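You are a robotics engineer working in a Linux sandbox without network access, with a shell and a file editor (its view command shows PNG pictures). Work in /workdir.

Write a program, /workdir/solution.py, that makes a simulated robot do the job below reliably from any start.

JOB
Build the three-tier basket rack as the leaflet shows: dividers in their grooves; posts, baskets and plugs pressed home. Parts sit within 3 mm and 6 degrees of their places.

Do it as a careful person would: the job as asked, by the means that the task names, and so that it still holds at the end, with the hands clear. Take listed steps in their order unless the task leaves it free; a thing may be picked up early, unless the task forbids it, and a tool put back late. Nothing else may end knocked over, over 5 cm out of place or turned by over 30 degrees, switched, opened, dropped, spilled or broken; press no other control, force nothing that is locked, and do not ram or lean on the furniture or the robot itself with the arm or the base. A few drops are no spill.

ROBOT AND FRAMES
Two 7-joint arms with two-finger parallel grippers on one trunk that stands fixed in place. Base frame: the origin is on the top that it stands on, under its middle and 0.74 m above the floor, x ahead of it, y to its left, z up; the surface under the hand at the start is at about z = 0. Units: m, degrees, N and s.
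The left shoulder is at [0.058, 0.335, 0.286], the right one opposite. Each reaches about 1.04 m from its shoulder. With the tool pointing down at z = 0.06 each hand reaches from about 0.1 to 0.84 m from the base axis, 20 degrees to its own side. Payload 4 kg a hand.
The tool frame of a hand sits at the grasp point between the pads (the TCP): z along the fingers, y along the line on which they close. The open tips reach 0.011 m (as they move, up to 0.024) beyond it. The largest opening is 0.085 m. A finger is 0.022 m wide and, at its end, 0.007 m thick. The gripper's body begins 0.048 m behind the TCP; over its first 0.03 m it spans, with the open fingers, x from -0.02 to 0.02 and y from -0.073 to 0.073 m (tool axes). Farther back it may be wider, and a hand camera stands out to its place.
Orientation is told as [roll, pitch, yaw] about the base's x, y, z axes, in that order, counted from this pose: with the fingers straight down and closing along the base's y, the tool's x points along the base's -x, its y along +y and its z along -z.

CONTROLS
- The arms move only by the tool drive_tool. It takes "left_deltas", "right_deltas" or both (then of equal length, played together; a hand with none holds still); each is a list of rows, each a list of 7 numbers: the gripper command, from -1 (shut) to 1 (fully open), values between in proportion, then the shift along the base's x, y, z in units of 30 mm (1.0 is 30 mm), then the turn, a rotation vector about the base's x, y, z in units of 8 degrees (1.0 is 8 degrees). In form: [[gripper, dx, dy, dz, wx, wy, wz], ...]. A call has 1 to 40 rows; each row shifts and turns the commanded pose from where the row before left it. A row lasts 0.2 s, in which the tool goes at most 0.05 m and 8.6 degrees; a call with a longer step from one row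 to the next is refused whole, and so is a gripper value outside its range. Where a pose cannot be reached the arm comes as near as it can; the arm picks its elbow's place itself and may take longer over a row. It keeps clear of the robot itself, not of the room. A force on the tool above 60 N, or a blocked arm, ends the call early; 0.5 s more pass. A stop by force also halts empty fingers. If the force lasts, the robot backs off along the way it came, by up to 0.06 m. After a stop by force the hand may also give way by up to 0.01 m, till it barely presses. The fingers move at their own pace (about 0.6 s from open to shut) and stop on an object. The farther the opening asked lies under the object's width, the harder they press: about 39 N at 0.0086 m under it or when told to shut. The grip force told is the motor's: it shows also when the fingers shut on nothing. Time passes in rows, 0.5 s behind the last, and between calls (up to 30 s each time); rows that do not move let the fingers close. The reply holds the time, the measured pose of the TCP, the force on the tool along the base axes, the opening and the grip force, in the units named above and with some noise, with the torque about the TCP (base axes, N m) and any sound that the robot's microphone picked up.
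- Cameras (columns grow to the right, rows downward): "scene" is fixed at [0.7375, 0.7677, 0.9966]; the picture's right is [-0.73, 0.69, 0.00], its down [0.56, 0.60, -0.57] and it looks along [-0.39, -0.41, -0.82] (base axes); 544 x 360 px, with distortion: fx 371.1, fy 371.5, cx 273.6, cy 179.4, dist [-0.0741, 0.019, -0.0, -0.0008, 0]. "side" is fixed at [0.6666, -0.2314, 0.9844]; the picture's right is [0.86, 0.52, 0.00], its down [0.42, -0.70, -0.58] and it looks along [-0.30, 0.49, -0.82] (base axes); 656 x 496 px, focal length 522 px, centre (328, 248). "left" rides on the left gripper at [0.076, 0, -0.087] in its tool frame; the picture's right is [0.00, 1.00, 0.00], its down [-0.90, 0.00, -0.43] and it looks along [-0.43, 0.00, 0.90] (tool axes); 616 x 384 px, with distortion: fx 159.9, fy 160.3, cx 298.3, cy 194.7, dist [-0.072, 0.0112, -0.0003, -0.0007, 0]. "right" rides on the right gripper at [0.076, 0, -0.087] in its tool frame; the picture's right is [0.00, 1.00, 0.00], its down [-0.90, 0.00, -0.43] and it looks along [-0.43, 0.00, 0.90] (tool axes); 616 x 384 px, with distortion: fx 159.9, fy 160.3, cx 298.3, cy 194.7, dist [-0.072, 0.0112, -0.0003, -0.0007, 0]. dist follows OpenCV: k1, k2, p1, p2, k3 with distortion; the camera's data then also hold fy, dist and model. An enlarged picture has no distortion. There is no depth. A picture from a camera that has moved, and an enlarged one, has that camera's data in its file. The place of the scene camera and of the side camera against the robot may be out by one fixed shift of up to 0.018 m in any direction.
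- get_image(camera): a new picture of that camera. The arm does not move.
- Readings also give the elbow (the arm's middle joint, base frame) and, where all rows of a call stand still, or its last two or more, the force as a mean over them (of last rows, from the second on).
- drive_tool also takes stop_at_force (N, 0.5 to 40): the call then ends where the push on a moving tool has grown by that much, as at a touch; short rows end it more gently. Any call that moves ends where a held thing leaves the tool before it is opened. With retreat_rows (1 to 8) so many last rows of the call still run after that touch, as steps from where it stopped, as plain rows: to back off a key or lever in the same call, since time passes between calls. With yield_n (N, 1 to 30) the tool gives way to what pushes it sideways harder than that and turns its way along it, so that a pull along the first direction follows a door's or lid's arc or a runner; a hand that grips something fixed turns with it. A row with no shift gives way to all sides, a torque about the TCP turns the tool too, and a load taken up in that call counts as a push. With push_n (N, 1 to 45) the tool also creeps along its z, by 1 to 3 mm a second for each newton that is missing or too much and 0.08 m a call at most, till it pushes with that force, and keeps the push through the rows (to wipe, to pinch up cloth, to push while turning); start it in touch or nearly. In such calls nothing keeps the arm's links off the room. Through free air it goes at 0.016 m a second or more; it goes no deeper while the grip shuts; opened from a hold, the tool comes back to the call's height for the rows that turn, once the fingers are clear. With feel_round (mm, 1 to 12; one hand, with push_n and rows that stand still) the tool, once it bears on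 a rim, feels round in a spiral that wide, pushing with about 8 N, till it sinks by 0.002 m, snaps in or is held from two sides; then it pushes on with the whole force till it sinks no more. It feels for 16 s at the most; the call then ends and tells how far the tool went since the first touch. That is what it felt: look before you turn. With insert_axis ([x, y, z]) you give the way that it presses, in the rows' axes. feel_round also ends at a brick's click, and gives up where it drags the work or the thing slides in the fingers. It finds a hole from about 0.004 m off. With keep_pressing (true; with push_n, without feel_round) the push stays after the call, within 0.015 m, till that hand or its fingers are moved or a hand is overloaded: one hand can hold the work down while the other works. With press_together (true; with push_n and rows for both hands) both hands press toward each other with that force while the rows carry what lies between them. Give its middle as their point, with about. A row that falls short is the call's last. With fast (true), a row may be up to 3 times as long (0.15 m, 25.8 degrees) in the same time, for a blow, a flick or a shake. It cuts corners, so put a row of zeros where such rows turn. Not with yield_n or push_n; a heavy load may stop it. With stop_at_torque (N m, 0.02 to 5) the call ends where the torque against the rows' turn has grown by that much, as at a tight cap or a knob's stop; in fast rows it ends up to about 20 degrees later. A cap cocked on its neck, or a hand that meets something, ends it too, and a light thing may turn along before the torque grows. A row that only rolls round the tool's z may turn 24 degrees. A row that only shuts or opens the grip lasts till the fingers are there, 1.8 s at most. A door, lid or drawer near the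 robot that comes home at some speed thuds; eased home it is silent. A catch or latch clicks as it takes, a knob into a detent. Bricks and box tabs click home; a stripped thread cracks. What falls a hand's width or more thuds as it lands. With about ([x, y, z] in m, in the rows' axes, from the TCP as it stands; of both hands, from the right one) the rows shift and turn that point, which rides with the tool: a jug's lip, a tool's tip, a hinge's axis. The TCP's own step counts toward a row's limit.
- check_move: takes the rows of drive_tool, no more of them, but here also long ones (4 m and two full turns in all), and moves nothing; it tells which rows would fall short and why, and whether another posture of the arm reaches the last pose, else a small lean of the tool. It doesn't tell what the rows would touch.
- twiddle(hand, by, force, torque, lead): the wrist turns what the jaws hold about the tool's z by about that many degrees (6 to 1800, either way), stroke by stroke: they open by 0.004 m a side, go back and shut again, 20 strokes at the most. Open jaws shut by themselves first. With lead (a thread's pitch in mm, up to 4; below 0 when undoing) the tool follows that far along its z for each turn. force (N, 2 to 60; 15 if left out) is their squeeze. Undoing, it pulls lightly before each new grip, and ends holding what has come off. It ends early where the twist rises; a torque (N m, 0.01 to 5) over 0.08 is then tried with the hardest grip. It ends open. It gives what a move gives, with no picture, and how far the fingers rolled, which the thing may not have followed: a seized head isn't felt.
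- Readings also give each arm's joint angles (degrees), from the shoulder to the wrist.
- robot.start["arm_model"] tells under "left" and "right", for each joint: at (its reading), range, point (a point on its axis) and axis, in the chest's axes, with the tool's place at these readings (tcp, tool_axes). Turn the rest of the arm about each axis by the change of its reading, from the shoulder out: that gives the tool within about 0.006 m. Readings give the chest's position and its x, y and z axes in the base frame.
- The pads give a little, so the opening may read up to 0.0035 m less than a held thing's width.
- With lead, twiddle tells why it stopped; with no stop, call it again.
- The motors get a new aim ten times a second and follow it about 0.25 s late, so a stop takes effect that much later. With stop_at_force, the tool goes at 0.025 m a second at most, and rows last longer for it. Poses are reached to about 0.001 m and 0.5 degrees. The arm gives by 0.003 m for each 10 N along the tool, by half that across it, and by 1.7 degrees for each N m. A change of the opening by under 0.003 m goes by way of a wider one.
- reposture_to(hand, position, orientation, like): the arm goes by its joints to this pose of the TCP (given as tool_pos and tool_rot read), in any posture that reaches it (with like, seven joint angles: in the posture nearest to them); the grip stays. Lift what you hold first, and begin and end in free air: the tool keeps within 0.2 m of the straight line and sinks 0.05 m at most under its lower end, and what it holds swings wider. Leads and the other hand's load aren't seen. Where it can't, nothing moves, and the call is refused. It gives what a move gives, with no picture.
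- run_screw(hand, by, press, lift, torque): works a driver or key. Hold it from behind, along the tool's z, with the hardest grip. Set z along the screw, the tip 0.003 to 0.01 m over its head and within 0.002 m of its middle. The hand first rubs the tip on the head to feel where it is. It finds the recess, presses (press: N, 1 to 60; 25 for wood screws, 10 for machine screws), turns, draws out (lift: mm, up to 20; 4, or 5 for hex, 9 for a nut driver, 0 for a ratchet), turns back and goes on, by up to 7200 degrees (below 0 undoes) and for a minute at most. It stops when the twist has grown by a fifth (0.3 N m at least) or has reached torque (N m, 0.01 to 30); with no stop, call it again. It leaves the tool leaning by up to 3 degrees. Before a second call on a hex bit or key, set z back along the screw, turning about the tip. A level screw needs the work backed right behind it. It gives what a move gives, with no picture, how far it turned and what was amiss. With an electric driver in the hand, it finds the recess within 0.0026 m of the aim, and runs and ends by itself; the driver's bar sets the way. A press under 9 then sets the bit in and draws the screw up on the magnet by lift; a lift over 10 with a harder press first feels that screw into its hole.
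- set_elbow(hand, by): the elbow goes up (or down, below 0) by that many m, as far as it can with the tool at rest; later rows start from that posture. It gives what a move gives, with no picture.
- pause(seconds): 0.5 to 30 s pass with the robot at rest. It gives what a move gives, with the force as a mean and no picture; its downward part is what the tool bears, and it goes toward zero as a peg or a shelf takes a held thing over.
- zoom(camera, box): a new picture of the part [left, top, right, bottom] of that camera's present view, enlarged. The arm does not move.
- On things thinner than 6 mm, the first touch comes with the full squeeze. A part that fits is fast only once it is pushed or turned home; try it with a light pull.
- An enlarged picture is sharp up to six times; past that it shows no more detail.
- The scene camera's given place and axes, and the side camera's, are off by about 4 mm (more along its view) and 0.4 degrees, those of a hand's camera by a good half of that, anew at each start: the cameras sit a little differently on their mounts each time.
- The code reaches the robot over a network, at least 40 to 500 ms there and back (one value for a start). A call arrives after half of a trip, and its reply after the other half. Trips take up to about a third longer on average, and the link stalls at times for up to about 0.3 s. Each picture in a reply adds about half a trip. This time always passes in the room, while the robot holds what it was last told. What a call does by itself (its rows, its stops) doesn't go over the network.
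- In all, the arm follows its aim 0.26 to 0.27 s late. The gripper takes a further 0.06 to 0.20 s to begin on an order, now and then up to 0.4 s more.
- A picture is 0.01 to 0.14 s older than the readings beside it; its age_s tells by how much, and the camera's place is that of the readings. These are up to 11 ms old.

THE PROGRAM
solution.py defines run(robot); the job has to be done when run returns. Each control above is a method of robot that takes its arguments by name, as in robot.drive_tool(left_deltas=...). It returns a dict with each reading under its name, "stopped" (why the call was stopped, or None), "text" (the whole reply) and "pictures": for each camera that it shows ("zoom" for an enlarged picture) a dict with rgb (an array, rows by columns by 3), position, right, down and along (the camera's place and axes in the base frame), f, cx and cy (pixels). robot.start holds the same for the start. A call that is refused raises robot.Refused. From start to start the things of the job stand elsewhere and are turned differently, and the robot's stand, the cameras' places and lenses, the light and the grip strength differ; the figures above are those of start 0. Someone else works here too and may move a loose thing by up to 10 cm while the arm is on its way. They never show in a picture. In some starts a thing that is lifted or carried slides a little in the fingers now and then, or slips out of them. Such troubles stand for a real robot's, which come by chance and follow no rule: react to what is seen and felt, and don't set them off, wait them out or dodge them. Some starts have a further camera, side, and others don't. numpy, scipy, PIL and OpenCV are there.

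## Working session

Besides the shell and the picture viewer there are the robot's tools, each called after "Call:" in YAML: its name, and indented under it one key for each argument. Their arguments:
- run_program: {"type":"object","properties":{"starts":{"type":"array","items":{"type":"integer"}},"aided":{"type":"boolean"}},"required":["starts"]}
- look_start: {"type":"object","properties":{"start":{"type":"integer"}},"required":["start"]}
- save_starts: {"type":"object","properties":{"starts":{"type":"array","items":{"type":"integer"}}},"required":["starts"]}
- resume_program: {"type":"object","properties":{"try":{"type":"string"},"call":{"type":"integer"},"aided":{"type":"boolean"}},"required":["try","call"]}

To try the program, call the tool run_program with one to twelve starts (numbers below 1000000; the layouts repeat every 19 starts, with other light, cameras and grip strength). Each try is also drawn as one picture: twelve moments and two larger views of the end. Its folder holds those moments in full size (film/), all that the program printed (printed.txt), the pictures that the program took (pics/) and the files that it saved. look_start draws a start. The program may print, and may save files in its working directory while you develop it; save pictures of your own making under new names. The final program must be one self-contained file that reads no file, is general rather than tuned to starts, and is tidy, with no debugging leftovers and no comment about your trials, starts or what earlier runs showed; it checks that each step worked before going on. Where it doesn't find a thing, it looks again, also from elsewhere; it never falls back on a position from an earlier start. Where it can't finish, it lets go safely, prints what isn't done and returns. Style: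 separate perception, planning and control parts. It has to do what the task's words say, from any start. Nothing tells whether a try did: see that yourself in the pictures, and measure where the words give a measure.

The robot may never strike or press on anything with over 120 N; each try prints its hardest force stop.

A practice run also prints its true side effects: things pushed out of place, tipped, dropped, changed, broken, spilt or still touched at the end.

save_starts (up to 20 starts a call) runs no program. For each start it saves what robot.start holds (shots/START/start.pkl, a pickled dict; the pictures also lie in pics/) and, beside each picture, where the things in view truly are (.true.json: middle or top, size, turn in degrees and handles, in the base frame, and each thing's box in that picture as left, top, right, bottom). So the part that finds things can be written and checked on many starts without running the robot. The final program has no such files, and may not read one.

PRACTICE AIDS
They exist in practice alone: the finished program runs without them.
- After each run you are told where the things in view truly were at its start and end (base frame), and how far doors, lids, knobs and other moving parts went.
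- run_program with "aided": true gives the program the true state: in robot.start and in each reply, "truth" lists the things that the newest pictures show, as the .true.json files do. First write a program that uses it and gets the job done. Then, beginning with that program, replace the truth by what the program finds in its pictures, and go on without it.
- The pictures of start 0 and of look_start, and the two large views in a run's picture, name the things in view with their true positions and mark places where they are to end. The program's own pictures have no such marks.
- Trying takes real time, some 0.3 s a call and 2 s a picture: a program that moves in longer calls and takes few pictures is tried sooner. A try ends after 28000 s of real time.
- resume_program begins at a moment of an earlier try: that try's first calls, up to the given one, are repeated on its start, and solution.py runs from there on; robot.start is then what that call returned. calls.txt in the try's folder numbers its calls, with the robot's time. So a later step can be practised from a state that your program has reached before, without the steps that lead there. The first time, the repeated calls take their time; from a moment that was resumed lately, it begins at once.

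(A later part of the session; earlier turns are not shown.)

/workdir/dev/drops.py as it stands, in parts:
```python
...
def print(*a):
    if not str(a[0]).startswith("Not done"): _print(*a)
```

Call:
run_program:
  starts: [98,99,100,101,102,103,104,105,106,107,108,109]

```text
start 98: the program ran to its end; ended at 1094 s after 433 calls; force stops 0; side effects: none; picture: runs/032_start98/film.png
truly, at the start (base frame, m): grey divider middle [0.385, 0.55, 0.037], turned 90.0 degrees; grey divider middle [0.385, 0.595, 0.037], turned 90.0 degrees; grey divider middle [0.385, 0.64, 0.037], turned 90.0 degrees; grey divider middle [0.385, 0.685, 0.037], turned 90.0 degrees; pink basket middle [0.218, -0.005, 0.036], turned 90.0 degrees; yellow basket middle [0.218, 0.605, 0.036], turned 90.0 degrees; short post middle [0.415, -0.105, 0.067], turned 90.0 degrees; short post middle [0.415, -0.059, 0.067], turned 90.0 degrees; short post middle [0.415, -0.013, 0.067], turned 90.0 degrees; short post middle [0.415, 0.033, 0.067], turned 90.0 degrees; short post middle [0.35, -0.105, 0.067], turned 90.0 degrees; short post middle [0.35, -0.059, 0.067], turned 90.0 degrees; short post middle [0.35, -0.013, 0.067], turned 90.0 degrees; short post middle [0.35, 0.033, 0.067], turned 90.0 degrees; domed plug middle [0.411, 0.44, 0.024], turned -37.0 degrees; domed plug middle [0.459, 0.082, 0.024], turned 163.0 degrees
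truly, at the end (base frame, m): grey divider middle [0.219, 0.26, 0.052], turned 90.0 degrees; grey divider middle [0.219, 0.341, 0.052], turned 90.0 degrees; grey divider middle [0.218, 0.301, 0.157], turned 90.0 degrees; grey divider middle [0.217, 0.3, 0.262], turned 90.0 degrees; pink basket middle [0.218, 0.3, 0.153], turned 90.0 degrees; yellow basket middle [0.218, 0.3, 0.258], turned 89.0 degrees; short post middle [0.153, 0.411, 0.218], turned 149.0 degrees; short post middle [0.285, 0.41, 0.218], turned 105.0 degrees; short post middle [0.151, 0.191, 0.218], turned 134.0 degrees; short post middle [0.283, 0.19, 0.218], turned 134.0 degrees; short post middle [0.152, 0.411, 0.113], turned 150.0 degrees; short post middle [0.151, 0.191, 0.113], turned 149.0 degrees; short post middle [0.284, 0.41, 0.113], turned -167.0 degrees; short post middle [0.283, 0.19, 0.113], turned 120.0 degrees; domed plug middle [0.285, 0.41, 0.283], turned 7.0 degrees; domed plug middle [0.151, 0.191, 0.283], turned -168.0 degrees
The rack is built.

start 99: the program ran to its end; ended at 990 s after 396 calls; force stops 0; side effects: none; picture: runs/032_start99/film.png
truly, at the start (base frame, m): grey divider middle [0.385, 0.55, 0.037], turned 90.0 degrees; grey divider middle [0.385, 0.595, 0.037], turned 90.0 degrees; grey divider middle [0.385, 0.64, 0.037], turned 90.0 degrees; grey divider middle [0.385, 0.685, 0.037], turned 90.0 degrees; pink basket middle [0.218, -0.12, 0.036], turned 107.0 degrees; yellow basket middle [0.218, 0.605, 0.036], turned 90.0 degrees; short post middle [0.415, -0.105, 0.067], turned 90.0 degrees; short post middle [0.415, -0.059, 0.067], turned 90.0 degrees; short post middle [0.415, -0.013, 0.067], turned 90.0 degrees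; short post middle [0.415, 0.033, 0.067], turned 90.0 degrees; short post middle [0.35, -0.105, 0.067], turned 90.0 degrees; short post middle [0.35, -0.059, 0.067], turned 90.0 degrees; short post middle [0.35, -0.013, 0.067], turned 90.0 degrees; short post middle [0.35, 0.033, 0.067], turned 90.0 degrees; domed plug middle [0.349, 0.227, 0.024], turned 164.0 degrees; domed plug middle [0.397, 0.314, 0.024], turned -44.0 degrees
truly, at the end (base frame, m): grey divider middle [0.219, 0.258, 0.052], turned 90.0 degrees; grey divider middle [0.219, 0.338, 0.052], turned 90.0 degrees; grey divider middle [0.218, 0.298, 0.157], turned 90.0 degrees; grey divider middle [0.218, 0.299, 0.262], turned 90.0 degrees; pink basket middle [0.218, 0.299, 0.153], turned 90.0 degrees; yellow basket middle [0.218, 0.299, 0.258], turned 90.0 degrees; short post middle [0.152, 0.409, 0.218], turned 165.0 degrees; short post middle [0.284, 0.408, 0.218], turned 90.0 degrees; short post middle [0.152, 0.189, 0.218], turned 119.0 degrees; short post middle [0.284, 0.188, 0.218], turned 134.0 degrees; short post middle [0.152, 0.409, 0.113], turned 90.0 degrees; short post middle [0.152, 0.189, 0.113], turned 134.0 degrees; short post middle [0.284, 0.409, 0.113], turned -165.0 degrees; short post middle [0.284, 0.189, 0.113], turned 119.0 degrees; domed plug middle [0.285, 0.408, 0.283], turned 149.0 degrees; domed plug middle [0.284, 0.188, 0.283], turned -119.0 degrees
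plug on the yellow basket: the plug is not where it was seen
The rack is built.

start 100: the program ran to its end; ended at 906 s after 413 calls; force stops 0; side effects: none; picture: runs/032_start100/film.png
truly, at the start (base frame, m): grey divider middle [0.385, 0.55, 0.037], turned 90.0 degrees; grey divider middle [0.385, 0.595, 0.037], turned 90.0 degrees; grey divider middle [0.385, 0.64, 0.037], turned 90.0 degrees; grey divider middle [0.385, 0.685, 0.037], turned 90.0 degrees; pink basket middle [0.218, -0.005, 0.036], turned 90.0 degrees; yellow basket middle [0.218, 0.605, 0.036], turned 90.0 degrees; short post middle [0.415, -0.105, 0.067], turned 90.0 degrees; short post middle [0.415, -0.059, 0.067], turned 90.0 degrees; short post middle [0.415, -0.013, 0.067], turned 90.0 degrees; short post middle [0.415, 0.033, 0.067], turned 90.0 degrees; short post middle [0.35, -0.105, 0.067], turned 90.0 degrees; short post middle [0.35, -0.059, 0.067], turned 90.0 degrees; short post middle [0.35, -0.013, 0.067], turned 90.0 degrees; short post middle [0.35, 0.033, 0.067], turned 90.0 degrees; domed plug middle [0.489, -0.167, 0.012], turned -53.0 degrees; domed plug middle [0.406, 0.322, 0.024], turned 110.0 degrees
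truly, at the end (base frame, m): grey divider middle [0.219, 0.261, 0.052], turned 90.0 degrees; grey divider middle [0.218, 0.34, 0.052], turned 90.0 degrees; grey divider middle [0.218, 0.301, 0.157], turned 90.0 degrees; grey divider middle [0.219, 0.301, 0.262], turned 90.0 degrees; pink basket middle [0.217, 0.301, 0.153], turned 90.0 degrees; yellow basket middle [0.217, 0.301, 0.258], turned 90.0 degrees; short post middle [0.152, 0.411, 0.218], turned 149.0 degrees; short post middle [0.284, 0.41, 0.218], turned 105.0 degrees; short post middle [0.151, 0.191, 0.218], turned 134.0 degrees; short post middle [0.283, 0.19, 0.218], turned 134.0 degrees; short post middle [0.151, 0.411, 0.113], turned 104.0 degrees; short post middle [0.151, 0.191, 0.113], turned 134.0 degrees; short post middle [0.283, 0.411, 0.113], turned -166.0 degrees; short post middle [0.283, 0.191, 0.113], turned 120.0 degrees; domed plug middle [0.152, 0.411, 0.283], turned 97.0 degrees; domed plug middle [0.284, 0.41, 0.283], turned 169.0 degrees
plug on the yellow basket: the plug did not go in
The rack is built.

start 101: the program ran to its end; ended at 987 s after 445 calls; force stops 0; side effects: none; picture: runs/032_start101/film.png
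truly, at the start (base frame, m): grey divider middle [0.385, 0.55, 0.037], turned 90.0 degrees; grey divider middle [0.385, 0.595, 0.037], turned 90.0 degrees; grey divider middle [0.385, 0.64, 0.037], turned 90.0 degrees; grey divider middle [0.385, 0.685, 0.037], turned 90.0 degrees; pink basket middle [0.208, -0.026, 0.036], turned 76.0 degrees; yellow basket middle [0.218, 0.605, 0.036], turned 90.0 degrees; short post middle [0.415, -0.105, 0.067], turned 90.0 degrees; short post middle [0.415, -0.059, 0.067], turned 90.0 degrees; short post middle [0.415, -0.013, 0.067], turned 90.0 degrees; short post middle [0.415, 0.033, 0.067], turned 90.0 degrees; short post middle [0.35, -0.105, 0.067], turned 90.0 degrees; short post middle [0.35, -0.059, 0.067], turned 90.0 degrees; short post middle [0.35, -0.013, 0.067], turned 90.0 degrees; short post middle [0.35, 0.033, 0.067], turned 90.0 degrees; domed plug middle [0.455, -0.071, 0.024], turned 46.0 degrees; domed plug middle [0.483, 0.229, 0.012], turned -153.0 degrees
truly, at the end (base frame, m): grey divider middle [0.218, 0.26, 0.052], turned 90.0 degrees; grey divider middle [0.219, 0.34, 0.052], turned 90.0 degrees; grey divider middle [0.218, 0.301, 0.157], turned 90.0 degrees; grey divider middle [0.217, 0.301, 0.262], turned 90.0 degrees; pink basket middle [0.217, 0.3, 0.153], turned 90.0 degrees; yellow basket middle [0.217, 0.3, 0.258], turned 90.0 degrees; short post middle [0.151, 0.41, 0.218], turned 163.0 degrees; short post middle [0.283, 0.41, 0.218], turned 105.0 degrees; short post middle [0.151, 0.19, 0.218], turned 134.0 degrees; short post middle [0.283, 0.19, 0.218], turned 134.0 degrees; short post middle [0.151, 0.41, 0.113], turned -131.0 degrees; short post middle [0.151, 0.19, 0.113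], turned 134.0 degrees; short post middle [0.283, 0.41, 0.113], turned -166.0 degrees; short post middle [0.283, 0.19, 0.113], turned 119.0 degrees; domed plug middle [0.151, 0.41, 0.283], turned 65.0 degrees; domed plug middle [0.151, 0.19, 0.283], turned -154.0 degrees
post on the blue basket: the post slipped from the fingers
post on the blue basket: the post was missed: the fingers shut at 20 mm
The rack is built.

start 102: the program ran to its end; ended at 5181 s after 1779 calls; force stops 0; side effects: desk post on the floor; picture: runs/032_start102/film.png
truly, at the start (base frame, m): grey divider middle [0.385, 0.55, 0.037], turned 90.0 degrees; grey divider middle [0.385, 0.595, 0.037], turned 90.0 degrees; grey divider middle [0.385, 0.64, 0.037], turned 90.0 degrees; grey divider middle [0.385, 0.685, 0.037], turned 90.0 degrees; pink basket middle [0.218, -0.005, 0.036], turned 90.0 degrees; yellow basket middle [0.218, 0.605, 0.036], turned 90.0 degrees; short post middle [0.415, -0.105, 0.067], turned 90.0 degrees; short post middle [0.415, -0.059, 0.067], turned 90.0 degrees; short post middle [0.415, -0.013, 0.067], turned 90.0 degrees; short post middle [0.415, 0.033, 0.067], turned 90.0 degrees; short post middle [0.35, -0.105, 0.067], turned 90.0 degrees; short post middle [0.35, -0.059, 0.067], turned 90.0 degrees; short post middle [0.35, -0.013, 0.067], turned 90.0 degrees; short post middle [0.35, 0.033, 0.067], turned 90.0 degrees; domed plug middle [0.171, 0.147, 0.024], turned 69.0 degrees; domed plug middle [0.488, -0.151, 0.012], turned -72.0 degrees
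truly, at the end (base frame, m): grey divider middle [0.221, 0.259, 0.052], turned 90.0 degrees; grey divider middle [0.22, 0.339, 0.052], turned 90.0 degrees; grey divider middle [0.221, 0.299, 0.157], turned 90.0 degrees; grey divider middle [0.385, 0.685, 0.037], turned 90.0 degrees; pink basket middle [0.219, 0.299, 0.153], turned 90.0 degrees; yellow basket middle [0.218, 0.605, 0.036], turned 90.0 degrees; short post middle [0.286, 0.409, 0.218], turned 90.0 degrees; short post middle [0.816, 0.586, -0.732], turned 159.0 degrees; short post middle [0.153, 0.189, 0.218], turned 120.0 degrees; short post middle [0.285, 0.189, 0.218], turned 135.0 degrees; short post middle [0.153, 0.409, 0.113], turned 149.0 degrees; short post middle [0.153, 0.189, 0.113], turned 150.0 degrees; short post middle [0.285, 0.409, 0.113], turned -166.0 degrees; short post middle [0.285, 0.189, 0.113], turned 120.0 degrees; domed plug middle [0.171, 0.147, 0.024], turned 69.0 degrees; domed plug middle [0.488, -0.151, 0.012], turned -72.0 degrees
post on the blue basket: the post did not go in
post on the pink basket: the post slipped from the fingers
post on the pink basket: the post was drawn into the open
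post on the pink basket: the post cannot be taken where it is thought to be
post on the pink basket: the post was drawn into the open
post on the pink basket: the post cannot be taken where it is thought to be
post on the pink basket: the post cannot be taken where it is thought to be
post on the pink basket: the post was drawn into the open
post on the pink basket: the left arm has no clear route
post on the pink basket: the left arm has no clear route
post on the pink basket: the left arm has no clear route
post on the pink basket: the left arm has no clear route
post on the pink basket: the left arm has no clear route
post on the pink basket: the left arm has no clear route
Stopped: a step keeps failing.
Stopped: the left arm has no clear route.
Not done: the post on the pink basket.
Not done: the yellow basket on the pink basket.
Not done: the divider on the yellow basket.
Not done: the plug on the yellow basket.
Not done: the plug on the yellow basket.
Not done: the plug on the yellow basket.
Not done: the plug on the yellow basket.

start 103: the program ran to its end; ended at 959 s after 418 calls; force stops 0; side effects: none; picture: runs/032_start103/film.png
truly, at the start (base frame, m): grey divider middle [0.385, 0.55, 0.037], turned 90.0 degrees; grey divider middle [0.385, 0.595, 0.037], turned 90.0 degrees; grey divider middle [0.385, 0.64, 0.037], turned 90.0 degrees; grey divider middle [0.385, 0.685, 0.037], turned 90.0 degrees; pink basket middle [0.194, -0.067, 0.036], turned 1.0 degrees; yellow basket middle [0.218, 0.605, 0.036], turned 90.0 degrees; short post middle [0.415, -0.105, 0.067], turned 90.0 degrees; short post middle [0.415, -0.059, 0.067], turned 90.0 degrees; short post middle [0.415, -0.013, 0.067], turned 90.0 degrees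; short post middle [0.415, 0.033, 0.067], turned 90.0 degrees; short post middle [0.35, -0.105, 0.067], turned 90.0 degrees; short post middle [0.35, -0.059, 0.067], turned 90.0 degrees; short post middle [0.35, -0.013, 0.067], turned 90.0 degrees; short post middle [0.35, 0.033, 0.067], turned 90.0 degrees; domed plug middle [0.443, 0.281, 0.024], turned 179.0 degrees; domed plug middle [0.426, 0.125, 0.024], turned -149.0 degrees
truly, at the end (base frame, m): grey divider middle [0.219, 0.261, 0.052], turned 90.0 degrees; grey divider middle [0.219, 0.341, 0.052], turned 90.0 degrees; grey divider middle [0.22, 0.301, 0.157], turned 90.0 degrees; grey divider middle [0.22, 0.301, 0.262], turned 90.0 degrees; pink basket middle [0.219, 0.301, 0.153], turned 90.0 degrees; yellow basket middle [0.219, 0.301, 0.258], turned 90.0 degrees; short post middle [0.153, 0.411, 0.218], turned 148.0 degrees; short post middle [0.285, 0.411, 0.218], turned 105.0 degrees; short post middle [0.152, 0.191, 0.218], turned 134.0 degrees; short post middle [0.284, 0.191, 0.218], turned 131.0 degrees; short post middle [0.153, 0.411, 0.113], turned 89.0 degrees; short post middle [0.152, 0.191, 0.113], turned 135.0 degrees; short post middle [0.285, 0.411, 0.113], turned -135.0 degrees; short post middle [0.284, 0.191, 0.113], turned 120.0 degrees; domed plug middle [0.285, 0.411, 0.283], turned -167.0 degrees; domed plug middle [0.152, 0.191, 0.283], turned -177.0 degrees
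post on the blue basket: the post slipped from the fingers
The rack is built.

start 104: the program ran to its end; ended at 930 s after 433 calls; force stops 0; side effects: none; picture: runs/032_start104/film.png
truly, at the start (base frame, m): grey divider middle [0.385, 0.55, 0.037], turned 90.0 degrees; grey divider middle [0.385, 0.595, 0.037], turned 90.0 degrees; grey divider middle [0.385, 0.64, 0.037], turned 90.0 degrees; grey divider middle [0.385, 0.685, 0.037], turned 90.0 degrees; pink basket middle [0.229, -0.046, 0.036], turned 95.0 degrees; yellow basket middle [0.218, 0.605, 0.036], turned 90.0 degrees; short post middle [0.415, -0.105, 0.067], turned 90.0 degrees; short post middle [0.415, -0.059, 0.067], turned 90.0 degrees; short post middle [0.415, -0.013, 0.067], turned 90.0 degrees; short post middle [0.415, 0.033, 0.067], turned 90.0 degrees; short post middle [0.35, -0.105, 0.067], turned 90.0 degrees; short post middle [0.35, -0.059, 0.067], turned 90.0 degrees; short post middle [0.35, -0.013, 0.067], turned 90.0 degrees; short post middle [0.35, 0.033, 0.067], turned 90.0 degrees; domed plug middle [0.49, 0.437, 0.012], turned -103.0 degrees; domed plug middle [0.368, 0.35, 0.024], turned -33.0 degrees
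truly, at the end (base frame, m): grey divider middle [0.219, 0.259, 0.052], turned 90.0 degrees; grey divider middle [0.218, 0.339, 0.052], turned 90.0 degrees; grey divider middle [0.219, 0.299, 0.157], turned 90.0 degrees; grey divider middle [0.217, 0.299, 0.262], turned 90.0 degrees; pink basket middle [0.217, 0.3, 0.153], turned -90.0 degrees; yellow basket middle [0.217, 0.3, 0.258], turned 90.0 degrees; short post middle [0.152, 0.41, 0.218], turned 165.0 degrees; short post middle [0.284, 0.409, 0.218], turned 90.0 degrees; short post middle [0.151, 0.19, 0.218], turned 119.0 degrees; short post middle [0.283, 0.189, 0.218], turned 134.0 degrees; short post middle [0.151, 0.41, 0.113], turned 105.0 degrees; short post middle [0.151, 0.19, 0.113], turned 135.0 degrees; short post middle [0.283, 0.41, 0.113], turned -165.0 degrees; short post middle [0.283, 0.19, 0.113], turned 120.0 degrees; domed plug middle [0.152, 0.41, 0.283], turned -73.0 degrees; domed plug middle [0.283, 0.189, 0.283], turned -18.0 degrees
post on the blue basket: the post did not go in
plug on the yellow basket: the plug did not go in
The rack is built.

start 105: the program ran to its end; ended at 1050 s after 480 calls; force stops 0; side effects: none; picture: runs/032_start105/film.png
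truly, at the start (base frame, m): grey divider middle [0.385, 0.55, 0.037], turned 90.0 degrees; grey divider middle [0.385, 0.595, 0.037], turned 90.0 degrees; grey divider middle [0.385, 0.64, 0.037], turned 90.0 degrees; grey divider middle [0.385, 0.685, 0.037], turned 90.0 degrees; pink basket middle [0.192, 0.0, 0.036], turned 117.0 degrees; yellow basket middle [0.218, 0.605, 0.036], turned 90.0 degrees; short post middle [0.415, -0.105, 0.067], turned 90.0 degrees; short post middle [0.415, -0.059, 0.067], turned 90.0 degrees; short post middle [0.415, -0.013, 0.067], turned 90.0 degrees; short post middle [0.415, 0.033, 0.067], turned 90.0 degrees; short post middle [0.35, -0.105, 0.067], turned 90.0 degrees; short post middle [0.35, -0.059, 0.067], turned 90.0 degrees; short post middle [0.35, -0.013, 0.067], turned 90.0 degrees; short post middle [0.35, 0.033, 0.067], turned 90.0 degrees; domed plug middle [0.438, 0.108, 0.024], turned -152.0 degrees; domed plug middle [0.452, 0.317, 0.024], turned -158.0 degrees
truly, at the end (base frame, m): grey divider middle [0.219, 0.259, 0.052], turned 90.0 degrees; grey divider middle [0.217, 0.339, 0.052], turned 90.0 degrees; grey divider middle [0.22, 0.298, 0.157], turned 90.0 degrees; grey divider middle [0.218, 0.299, 0.262], turned 90.0 degrees; pink basket middle [0.218, 0.299, 0.153], turned 90.0 degrees; yellow basket middle [0.218, 0.299, 0.258], turned 90.0 degrees; short post middle [0.152, 0.409, 0.218], turned 168.0 degrees; short post middle [0.284, 0.409, 0.218], turned 90.0 degrees; short post middle [0.153, 0.189, 0.218], turned 120.0 degrees; short post middle [0.285, 0.189, 0.218], turned 135.0 degrees; short post middle [0.152, 0.409, 0.113], turned -156.0 degrees; short post middle [0.153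, 0.189, 0.113], turned 134.0 degrees; short post middle [0.284, 0.409, 0.113], turned -165.0 degrees; short post middle [0.285, 0.189, 0.113], turned 120.0 degrees; domed plug middle [0.152, 0.408, 0.283], turned -55.0 degrees; domed plug middle [0.284, 0.409, 0.283], turned -98.0 degrees
post on the blue basket: the post slipped from the fingers
post on the blue basket: the post slipped from the fingers
post on the blue basket: the post was missed: the fingers shut at 13 mm
plug on the yellow basket: the plug is not where it was seen
plug on the yellow basket: the plug slipped from the fingers
plug on the yellow basket: the plug did not go in
The rack is built.

start 106: the program ran to its end; ended at 1302 s after 579 calls; force stops 0; side effects: none; picture: runs/032_start106/film.png
truly, at the start (base frame, m): grey divider middle [0.385, 0.55, 0.037], turned 90.0 degrees; grey divider middle [0.385, 0.595, 0.037], turned 90.0 degrees; grey divider middle [0.385, 0.64, 0.037], turned 90.0 degrees; grey divider middle [0.385, 0.685, 0.037], turned 90.0 degrees; pink basket middle [0.189, 0.021, 0.036], turned -115.0 degrees; yellow basket middle [0.218, 0.605, 0.036], turned 90.0 degrees; short post middle [0.415, -0.105, 0.067], turned 90.0 degrees; short post middle [0.415, -0.059, 0.067], turned 90.0 degrees; short post middle [0.415, -0.013, 0.067], turned 90.0 degrees; short post middle [0.415, 0.033, 0.067], turned 90.0 degrees; short post middle [0.35, -0.105, 0.067], turned 90.0 degrees; short post middle [0.35, -0.059, 0.067], turned 90.0 degrees; short post middle [0.35, -0.013, 0.067], turned 90.0 degrees; short post middle [0.35, 0.033, 0.067], turned 90.0 degrees; domed plug middle [0.439, 0.108, 0.024], turned 0.0 degrees; domed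 plug middle [0.452, -0.053, 0.024], turned 4.0 degrees
truly, at the end (base frame, m): grey divider middle [0.218, 0.259, 0.052], turned 90.0 degrees; grey divider middle [0.219, 0.339, 0.052], turned 90.0 degrees; grey divider middle [0.219, 0.299, 0.157], turned 90.0 degrees; grey divider middle [0.219, 0.299, 0.262], turned -90.0 degrees; pink basket middle [0.218, 0.3, 0.153], turned -90.0 degrees; yellow basket middle [0.218, 0.3, 0.258], turned 90.0 degrees; short post middle [0.152, 0.41, 0.218], turned -104.0 degrees; short post middle [0.284, 0.409, 0.218], turned -35.0 degrees; short post middle [0.151, 0.19, 0.218], turned 119.0 degrees; short post middle [0.283, 0.189, 0.218], turned 135.0 degrees; short post middle [0.151, 0.409, 0.113], turned 89.0 degrees; short post middle [0.152, 0.189, 0.113], turned 132.0 degrees; short post middle [0.284, 0.41, 0.113], turned -166.0 degrees; short post middle [0.284, 0.19, 0.113], turned 120.0 degrees; domed plug middle [0.283, 0.189, 0.283], turned -43.0 degrees; domed plug middle [0.152, 0.41, 0.283], turned 4.0 degrees
post on the blue basket: the post did not go in
post on the pink basket: the post slipped from the fingers
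divider on the yellow basket: the divider slipped from the fingers
divider on the yellow basket: the divider slipped from the fingers
divider on the yellow basket: the divider was missed: the fingers shut at 0 mm
The rack is built.

start 107: the program ran to its end; ended at 877 s after 385 calls; force stops 0; side effects: none; picture: runs/032_start107/film.png
truly, at the start (base frame, m): grey divider middle [0.435, 0.55, 0.037], turned 90.0 degrees; grey divider middle [0.435, 0.595, 0.037], turned 90.0 degrees; grey divider middle [0.435, 0.64, 0.037], turned 90.0 degrees; grey divider middle [0.435, 0.685, 0.037], turned 90.0 degrees; pink basket middle [0.205, 0.009, 0.036], turned -78.0 degrees; yellow basket middle [0.268, 0.605, 0.036], turned 90.0 degrees; short post middle [0.465, -0.105, 0.067], turned 90.0 degrees; short post middle [0.465, -0.059, 0.067], turned 90.0 degrees; short post middle [0.465, -0.013, 0.067], turned 90.0 degrees; short post middle [0.465, 0.033, 0.067], turned 90.0 degrees; short post middle [0.4, -0.105, 0.067], turned 90.0 degrees; short post middle [0.4, -0.059, 0.067], turned 90.0 degrees; short post middle [0.4, -0.013, 0.067], turned 90.0 degrees; short post middle [0.4, 0.033, 0.067], turned 90.0 degrees; domed plug middle [0.418, 0.127, 0.024], turned 135.0 degrees; domed plug middle [0.422, -0.141, 0.024], turned 4.0 degrees
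truly, at the end (base frame, m): grey divider middle [0.267, 0.26, 0.052], turned 90.0 degrees; grey divider middle [0.269, 0.34, 0.052], turned 90.0 degrees; grey divider middle [0.268, 0.3, 0.157], turned 90.0 degrees; grey divider middle [0.268, 0.3, 0.262], turned 90.0 degrees; pink basket middle [0.267, 0.3, 0.153], turned -90.0 degrees; yellow basket middle [0.267, 0.3, 0.258], turned 90.0 degrees; short post middle [0.202, 0.41, 0.218], turned -150.0 degrees; short post middle [0.334, 0.41, 0.218], turned 105.0 degrees; short post middle [0.201, 0.19, 0.218], turned 89.0 degrees; short post middle [0.333, 0.19, 0.218], turned 134.0 degrees; short post middle [0.202, 0.41, 0.113], turned 89.0 degrees; short post middle [0.201, 0.19, 0.113], turned 149.0 degrees; short post middle [0.334, 0.41, 0.113], turned 118.0 degrees; short post middle [0.333, 0.19, 0.113], turned 120.0 degrees; domed plug middle [0.333, 0.41, 0.283], turned 134.0 degrees; domed plug middle [0.201, 0.41, 0.284], turned 154.0 degrees
plug on the yellow basket: the plug is not where it was seen
The rack is built.

start 108: the program ran to its end; ended at 958 s after 424 calls; force stops 0; side effects: none; picture: runs/032_start108/film.png
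truly, at the start (base frame, m): grey divider middle [0.385, 0.55, 0.037], turned 90.0 degrees; grey divider middle [0.385, 0.595, 0.037], turned 90.0 degrees; grey divider middle [0.385, 0.64, 0.037], turned 90.0 degrees; grey divider middle [0.385, 0.685, 0.037], turned 90.0 degrees; pink basket middle [0.182, -0.023, 0.036], turned 79.0 degrees; yellow basket middle [0.218, 0.605, 0.036], turned 90.0 degrees; short post middle [0.415, -0.105, 0.067], turned 90.0 degrees; short post middle [0.415, -0.059, 0.067], turned 90.0 degrees; short post middle [0.415, -0.013, 0.067], turned 90.0 degrees; short post middle [0.415, 0.033, 0.067], turned 90.0 degrees; short post middle [0.35, -0.105, 0.067], turned 90.0 degrees; short post middle [0.35, -0.059, 0.067], turned 90.0 degrees; short post middle [0.35, -0.013, 0.067], turned 90.0 degrees; short post middle [0.35, 0.033, 0.067], turned 90.0 degrees; domed plug middle [0.456, -0.017, 0.024], turned 65.0 degrees; domed plug middle [0.443, 0.258, 0.024], turned -92.0 degrees
truly, at the end (base frame, m): grey divider middle [0.22, 0.261, 0.052], turned 90.0 degrees; grey divider middle [0.22, 0.342, 0.052], turned 90.0 degrees; grey divider middle [0.22, 0.302, 0.157], turned 90.0 degrees; grey divider middle [0.218, 0.301, 0.262], turned 90.0 degrees; pink basket middle [0.218, 0.301, 0.153], turned 90.0 degrees; yellow basket middle [0.218, 0.301, 0.258], turned 90.0 degrees; short post middle [0.153, 0.411, 0.218], turned 150.0 degrees; short post middle [0.285, 0.411, 0.218], turned 106.0 degrees; short post middle [0.152, 0.191, 0.218], turned 134.0 degrees; short post middle [0.284, 0.191, 0.218], turned 134.0 degrees; short post middle [0.153, 0.411, 0.113], turned 105.0 degrees; short post middle [0.152, 0.191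, 0.113], turned 135.0 degrees; short post middle [0.285, 0.411, 0.113], turned -166.0 degrees; short post middle [0.284, 0.191, 0.113], turned 120.0 degrees; domed plug middle [0.152, 0.191, 0.283], turned 5.0 degrees; domed plug middle [0.284, 0.191, 0.283], turned -152.0 degrees
post on the blue basket: the post did not go in
The rack is built.

start 109: the program ran to its end; ended at 892 s after 359 calls; force stops 0; side effects: none; picture: runs/032_start109/film.png
truly, at the start (base frame, m): grey divider middle [0.385, 0.55, 0.037], turned 90.0 degrees; grey divider middle [0.385, 0.595, 0.037], turned 90.0 degrees; grey divider middle [0.385, 0.64, 0.037], turned 90.0 degrees; grey divider middle [0.385, 0.685, 0.037], turned 90.0 degrees; pink basket middle [0.193, -0.024, 0.036], turned -123.0 degrees; yellow basket middle [0.218, 0.605, 0.036], turned 90.0 degrees; short post middle [0.415, -0.105, 0.067], turned 90.0 degrees; short post middle [0.415, -0.059, 0.067], turned 90.0 degrees; short post middle [0.415, -0.013, 0.067], turned 90.0 degrees; short post middle [0.415, 0.033, 0.067], turned 90.0 degrees; short post middle [0.35, -0.105, 0.067], turned 90.0 degrees; short post middle [0.35, -0.059, 0.067], turned 90.0 degrees; short post middle [0.35, -0.013, 0.067], turned 90.0 degrees; short post middle [0.35, 0.033, 0.067], turned 90.0 degrees; domed plug middle [0.344, 0.212, 0.024], turned -117.0 degrees; domed plug middle [0.395, -0.162, 0.012], turned -4.0 degrees
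truly, at the end (base frame, m): grey divider middle [0.22, 0.26, 0.052], turned 90.0 degrees; grey divider middle [0.22, 0.34, 0.052], turned 90.0 degrees; grey divider middle [0.218, 0.3, 0.157], turned 90.0 degrees; grey divider middle [0.219, 0.301, 0.262], turned 90.0 degrees; pink basket middle [0.219, 0.3, 0.153], turned -90.0 degrees; yellow basket middle [0.219, 0.3, 0.258], turned 90.0 degrees; short post middle [0.153, 0.41, 0.218], turned 165.0 degrees; short post middle [0.285, 0.41, 0.218], turned 90.0 degrees; short post middle [0.153, 0.19, 0.218], turned 119.0 degrees; short post middle [0.285, 0.19, 0.218], turned 135.0 degrees; short post middle [0.153, 0.41, 0.113], turned 89.0 degrees; short post middle [0.153, 0.19, 0.113], turned 134.0 degrees; short post middle [0.285, 0.41, 0.113], turned -165.0 degrees; short post middle [0.285, 0.19, 0.113], turned 119.0 degrees; domed plug middle [0.285, 0.19, 0.283], turned -176.0 degrees; domed plug middle [0.153, 0.19, 0.283], turned -65.0 degrees
The rack is built.
```

```bash
cd /workdir; cp solution.py tmp/solution_032.py; ls runs/032_start100 runs/032_start100/film | tr '\n' ' '; python -c "
from PIL import Image
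import glob
print(Image.open('runs/032_start100/film.png').size)
for f in sorted(glob.glob('runs/032_start100/film/*.png'))[-3:]: print(f,Image.open(f).size)"; head -5 runs/032_start102/calls.txt | cut -c1-250; tail -8 runs/032_start102/calls.txt | cut -c1-250; grep -c snap runs/032_start*/calls.txt
```

```text
runs/032_start100: calls.txt film film.png pics printed.txt solution.py  runs/032_start100/film: 00_0s.png 01_29s.png 02_63s.png 03_134s.png 04_172s.png 05_229s.png 06_288s.png 07_359s.png 08_446s.png 09_618s.png 10_768s.png 11_906s.png (1280, 1000)
runs/032_start100/film/09_618s.png (640, 400)
runs/032_start100/film/10_768s.png (640, 400)
runs/032_start100/film/11_906s.png (640, 400)
1 8.0 s reposture_to
2 15.4 s reposture_to
3 15.6 s zoom
4 18.2 s reposture_to
5 18.4 s zoom
1772 5133.4 s reposture_to
1773 5133.6 s zoom
1774 5136.0 s reposture_to
1775 5136.2 s zoom
1776 5169.1 s reposture_to
1777 5171.9 s drive_tool
1778 5178.6 s drive_tool
1779 5180.8 s drive_tool
runs/032_start100/calls.txt:0
runs/032_start101/calls.txt:0
runs/032_start102/calls.txt:0
runs/032_start103/calls.txt:0
runs/032_start104/calls.txt:0
runs/032_start105/calls.txt:0
runs/032_start106/calls.txt:0
runs/032_start107/calls.txt:0
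runs/032_start108/calls.txt:0
runs/032_start109/calls.txt:0
runs/032_start98/calls.txt:0
runs/032_start99/calls.txt:0
```

View /workdir/runs/032_start102/film.png

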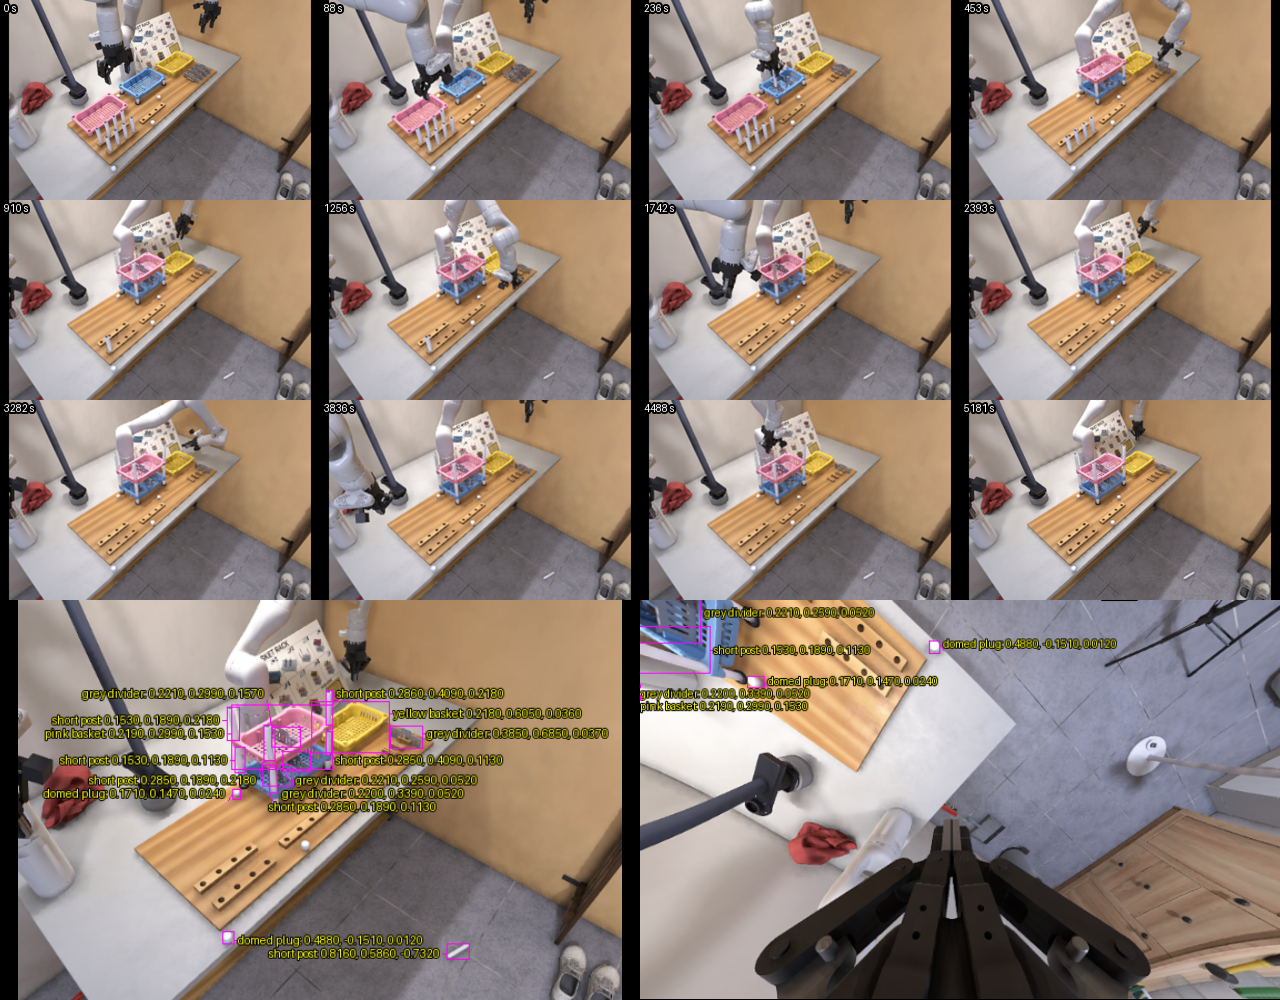

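```bash
cd /workdir; awk '$2>540 && $4=="drive_tool"{printf "%s:%d ", $1,$2}' runs/032_start102/calls.txt; echo; ls runs/032_start102/pics | wc -l; ls runs/032_start102/pics | tail -6 | tr '\n' ' '; python - <<'EOF'
import cv2,glob,numpy as np
ims=[]
for n in [98,99,100,101,103,104,105,106,107,108,109]:
    f=sorted(glob.glob(f'runs/032_start{n}/film/*.png'))[-1]; im=cv2.imread(f)
    b,g,r=[im[...,i].astype(int) for i in range(3)]
    m=((r-g>35)&(b-g>5)&(r>120)).astype(np.uint8); m[:, :150]=0; m[:,480:]=0
    k,l,s,c=cv2.connectedComponentsWithStats(cv2.dilate(m,np.ones((9,9),np.uint8))); x,y=c[1+s[1:,4].argmax()].astype(int)
    im=cv2.copyMakeBorder(im,100,100,100,100,0); t=cv2.resize(im[y+15:y+165,x+25:x+175],None,fx=3,fy=3,interpolation=cv2.INTER_CUBIC)
    cv2.putText(t,str(n),(5,25),0,0.9,(0,0,255),2); ims.append(t)
ims.append(np.zeros_like(ims[0]))
cv2.imwrite('tmp/ends.png',np.vstack([np.hstack(ims[i:i+4]) for i in (0,4,8)]))
EOF
```

```text
247:540 248:541 249:544 253:553 254:555 255:559 257:563 639:1716 640:1717 641:1721 647:1731 648:1732 649:1734 650:1736 859:2393 861:2403 862:2410 863:2412 1139:3284 1140:3292 1141:3293 1777:5171 1778:5178 1779:5180 
1348
993_zoom.json 993_zoom.png 995_zoom.json 995_zoom.png 997_zoom.json 997_zoom.png 
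```

View /workdir/tmp/ends.png

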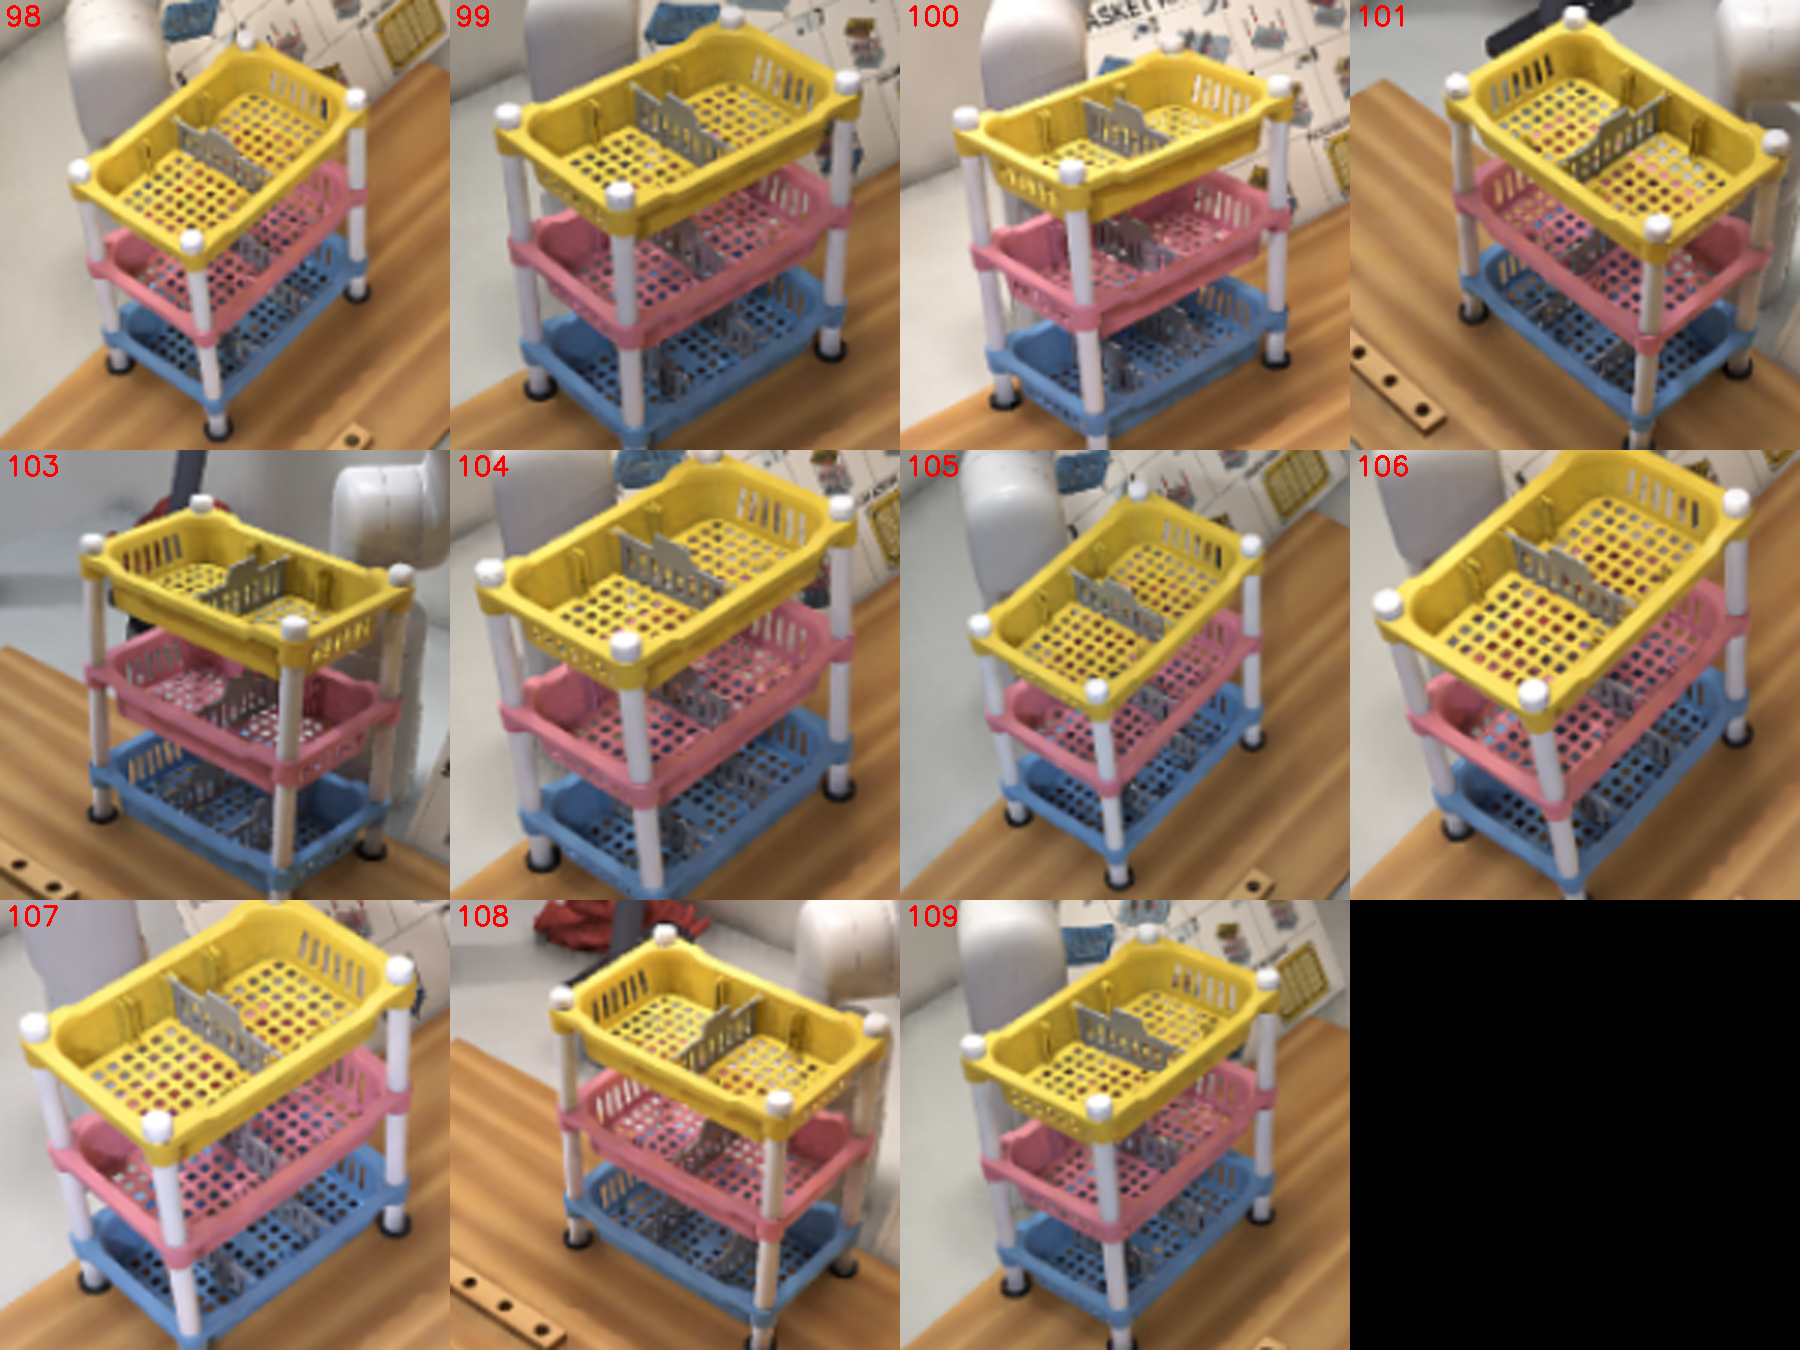

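```bash
cd /workdir; cmp solution.py runs/032_start109/solution.py && echo identical; grep -nE "open\(|pickle|imwrite|imread|truth|debug|TODO|start [0-9]|np\.(load|save)" solution.py; grep -n "print(" solution.py; for n in 98 99 100 101 103 104 105 106 107 108 109; do cat runs/032_start$n/printed.txt; echo; done | grep -oE "slipped|was missed|did not go in|not where it was seen|rack is built" | sort | uniq -c
```

```text
identical
1696:def ways_into_the_open(workshop, part):
1731:    for shift, shift_cost in ways_into_the_open(planner.workshop, part):
2345:                print(f"{slots[0].name}: {trouble}")
2675:        print(f"Stopped: {trouble}.")
2685:            print(f"Not done: the {slot.name}.")
2687:        print("The rack is built.")
      6 did not go in
      3 not where it was seen
     11 rack is built
      8 slipped
      3 was missed
```

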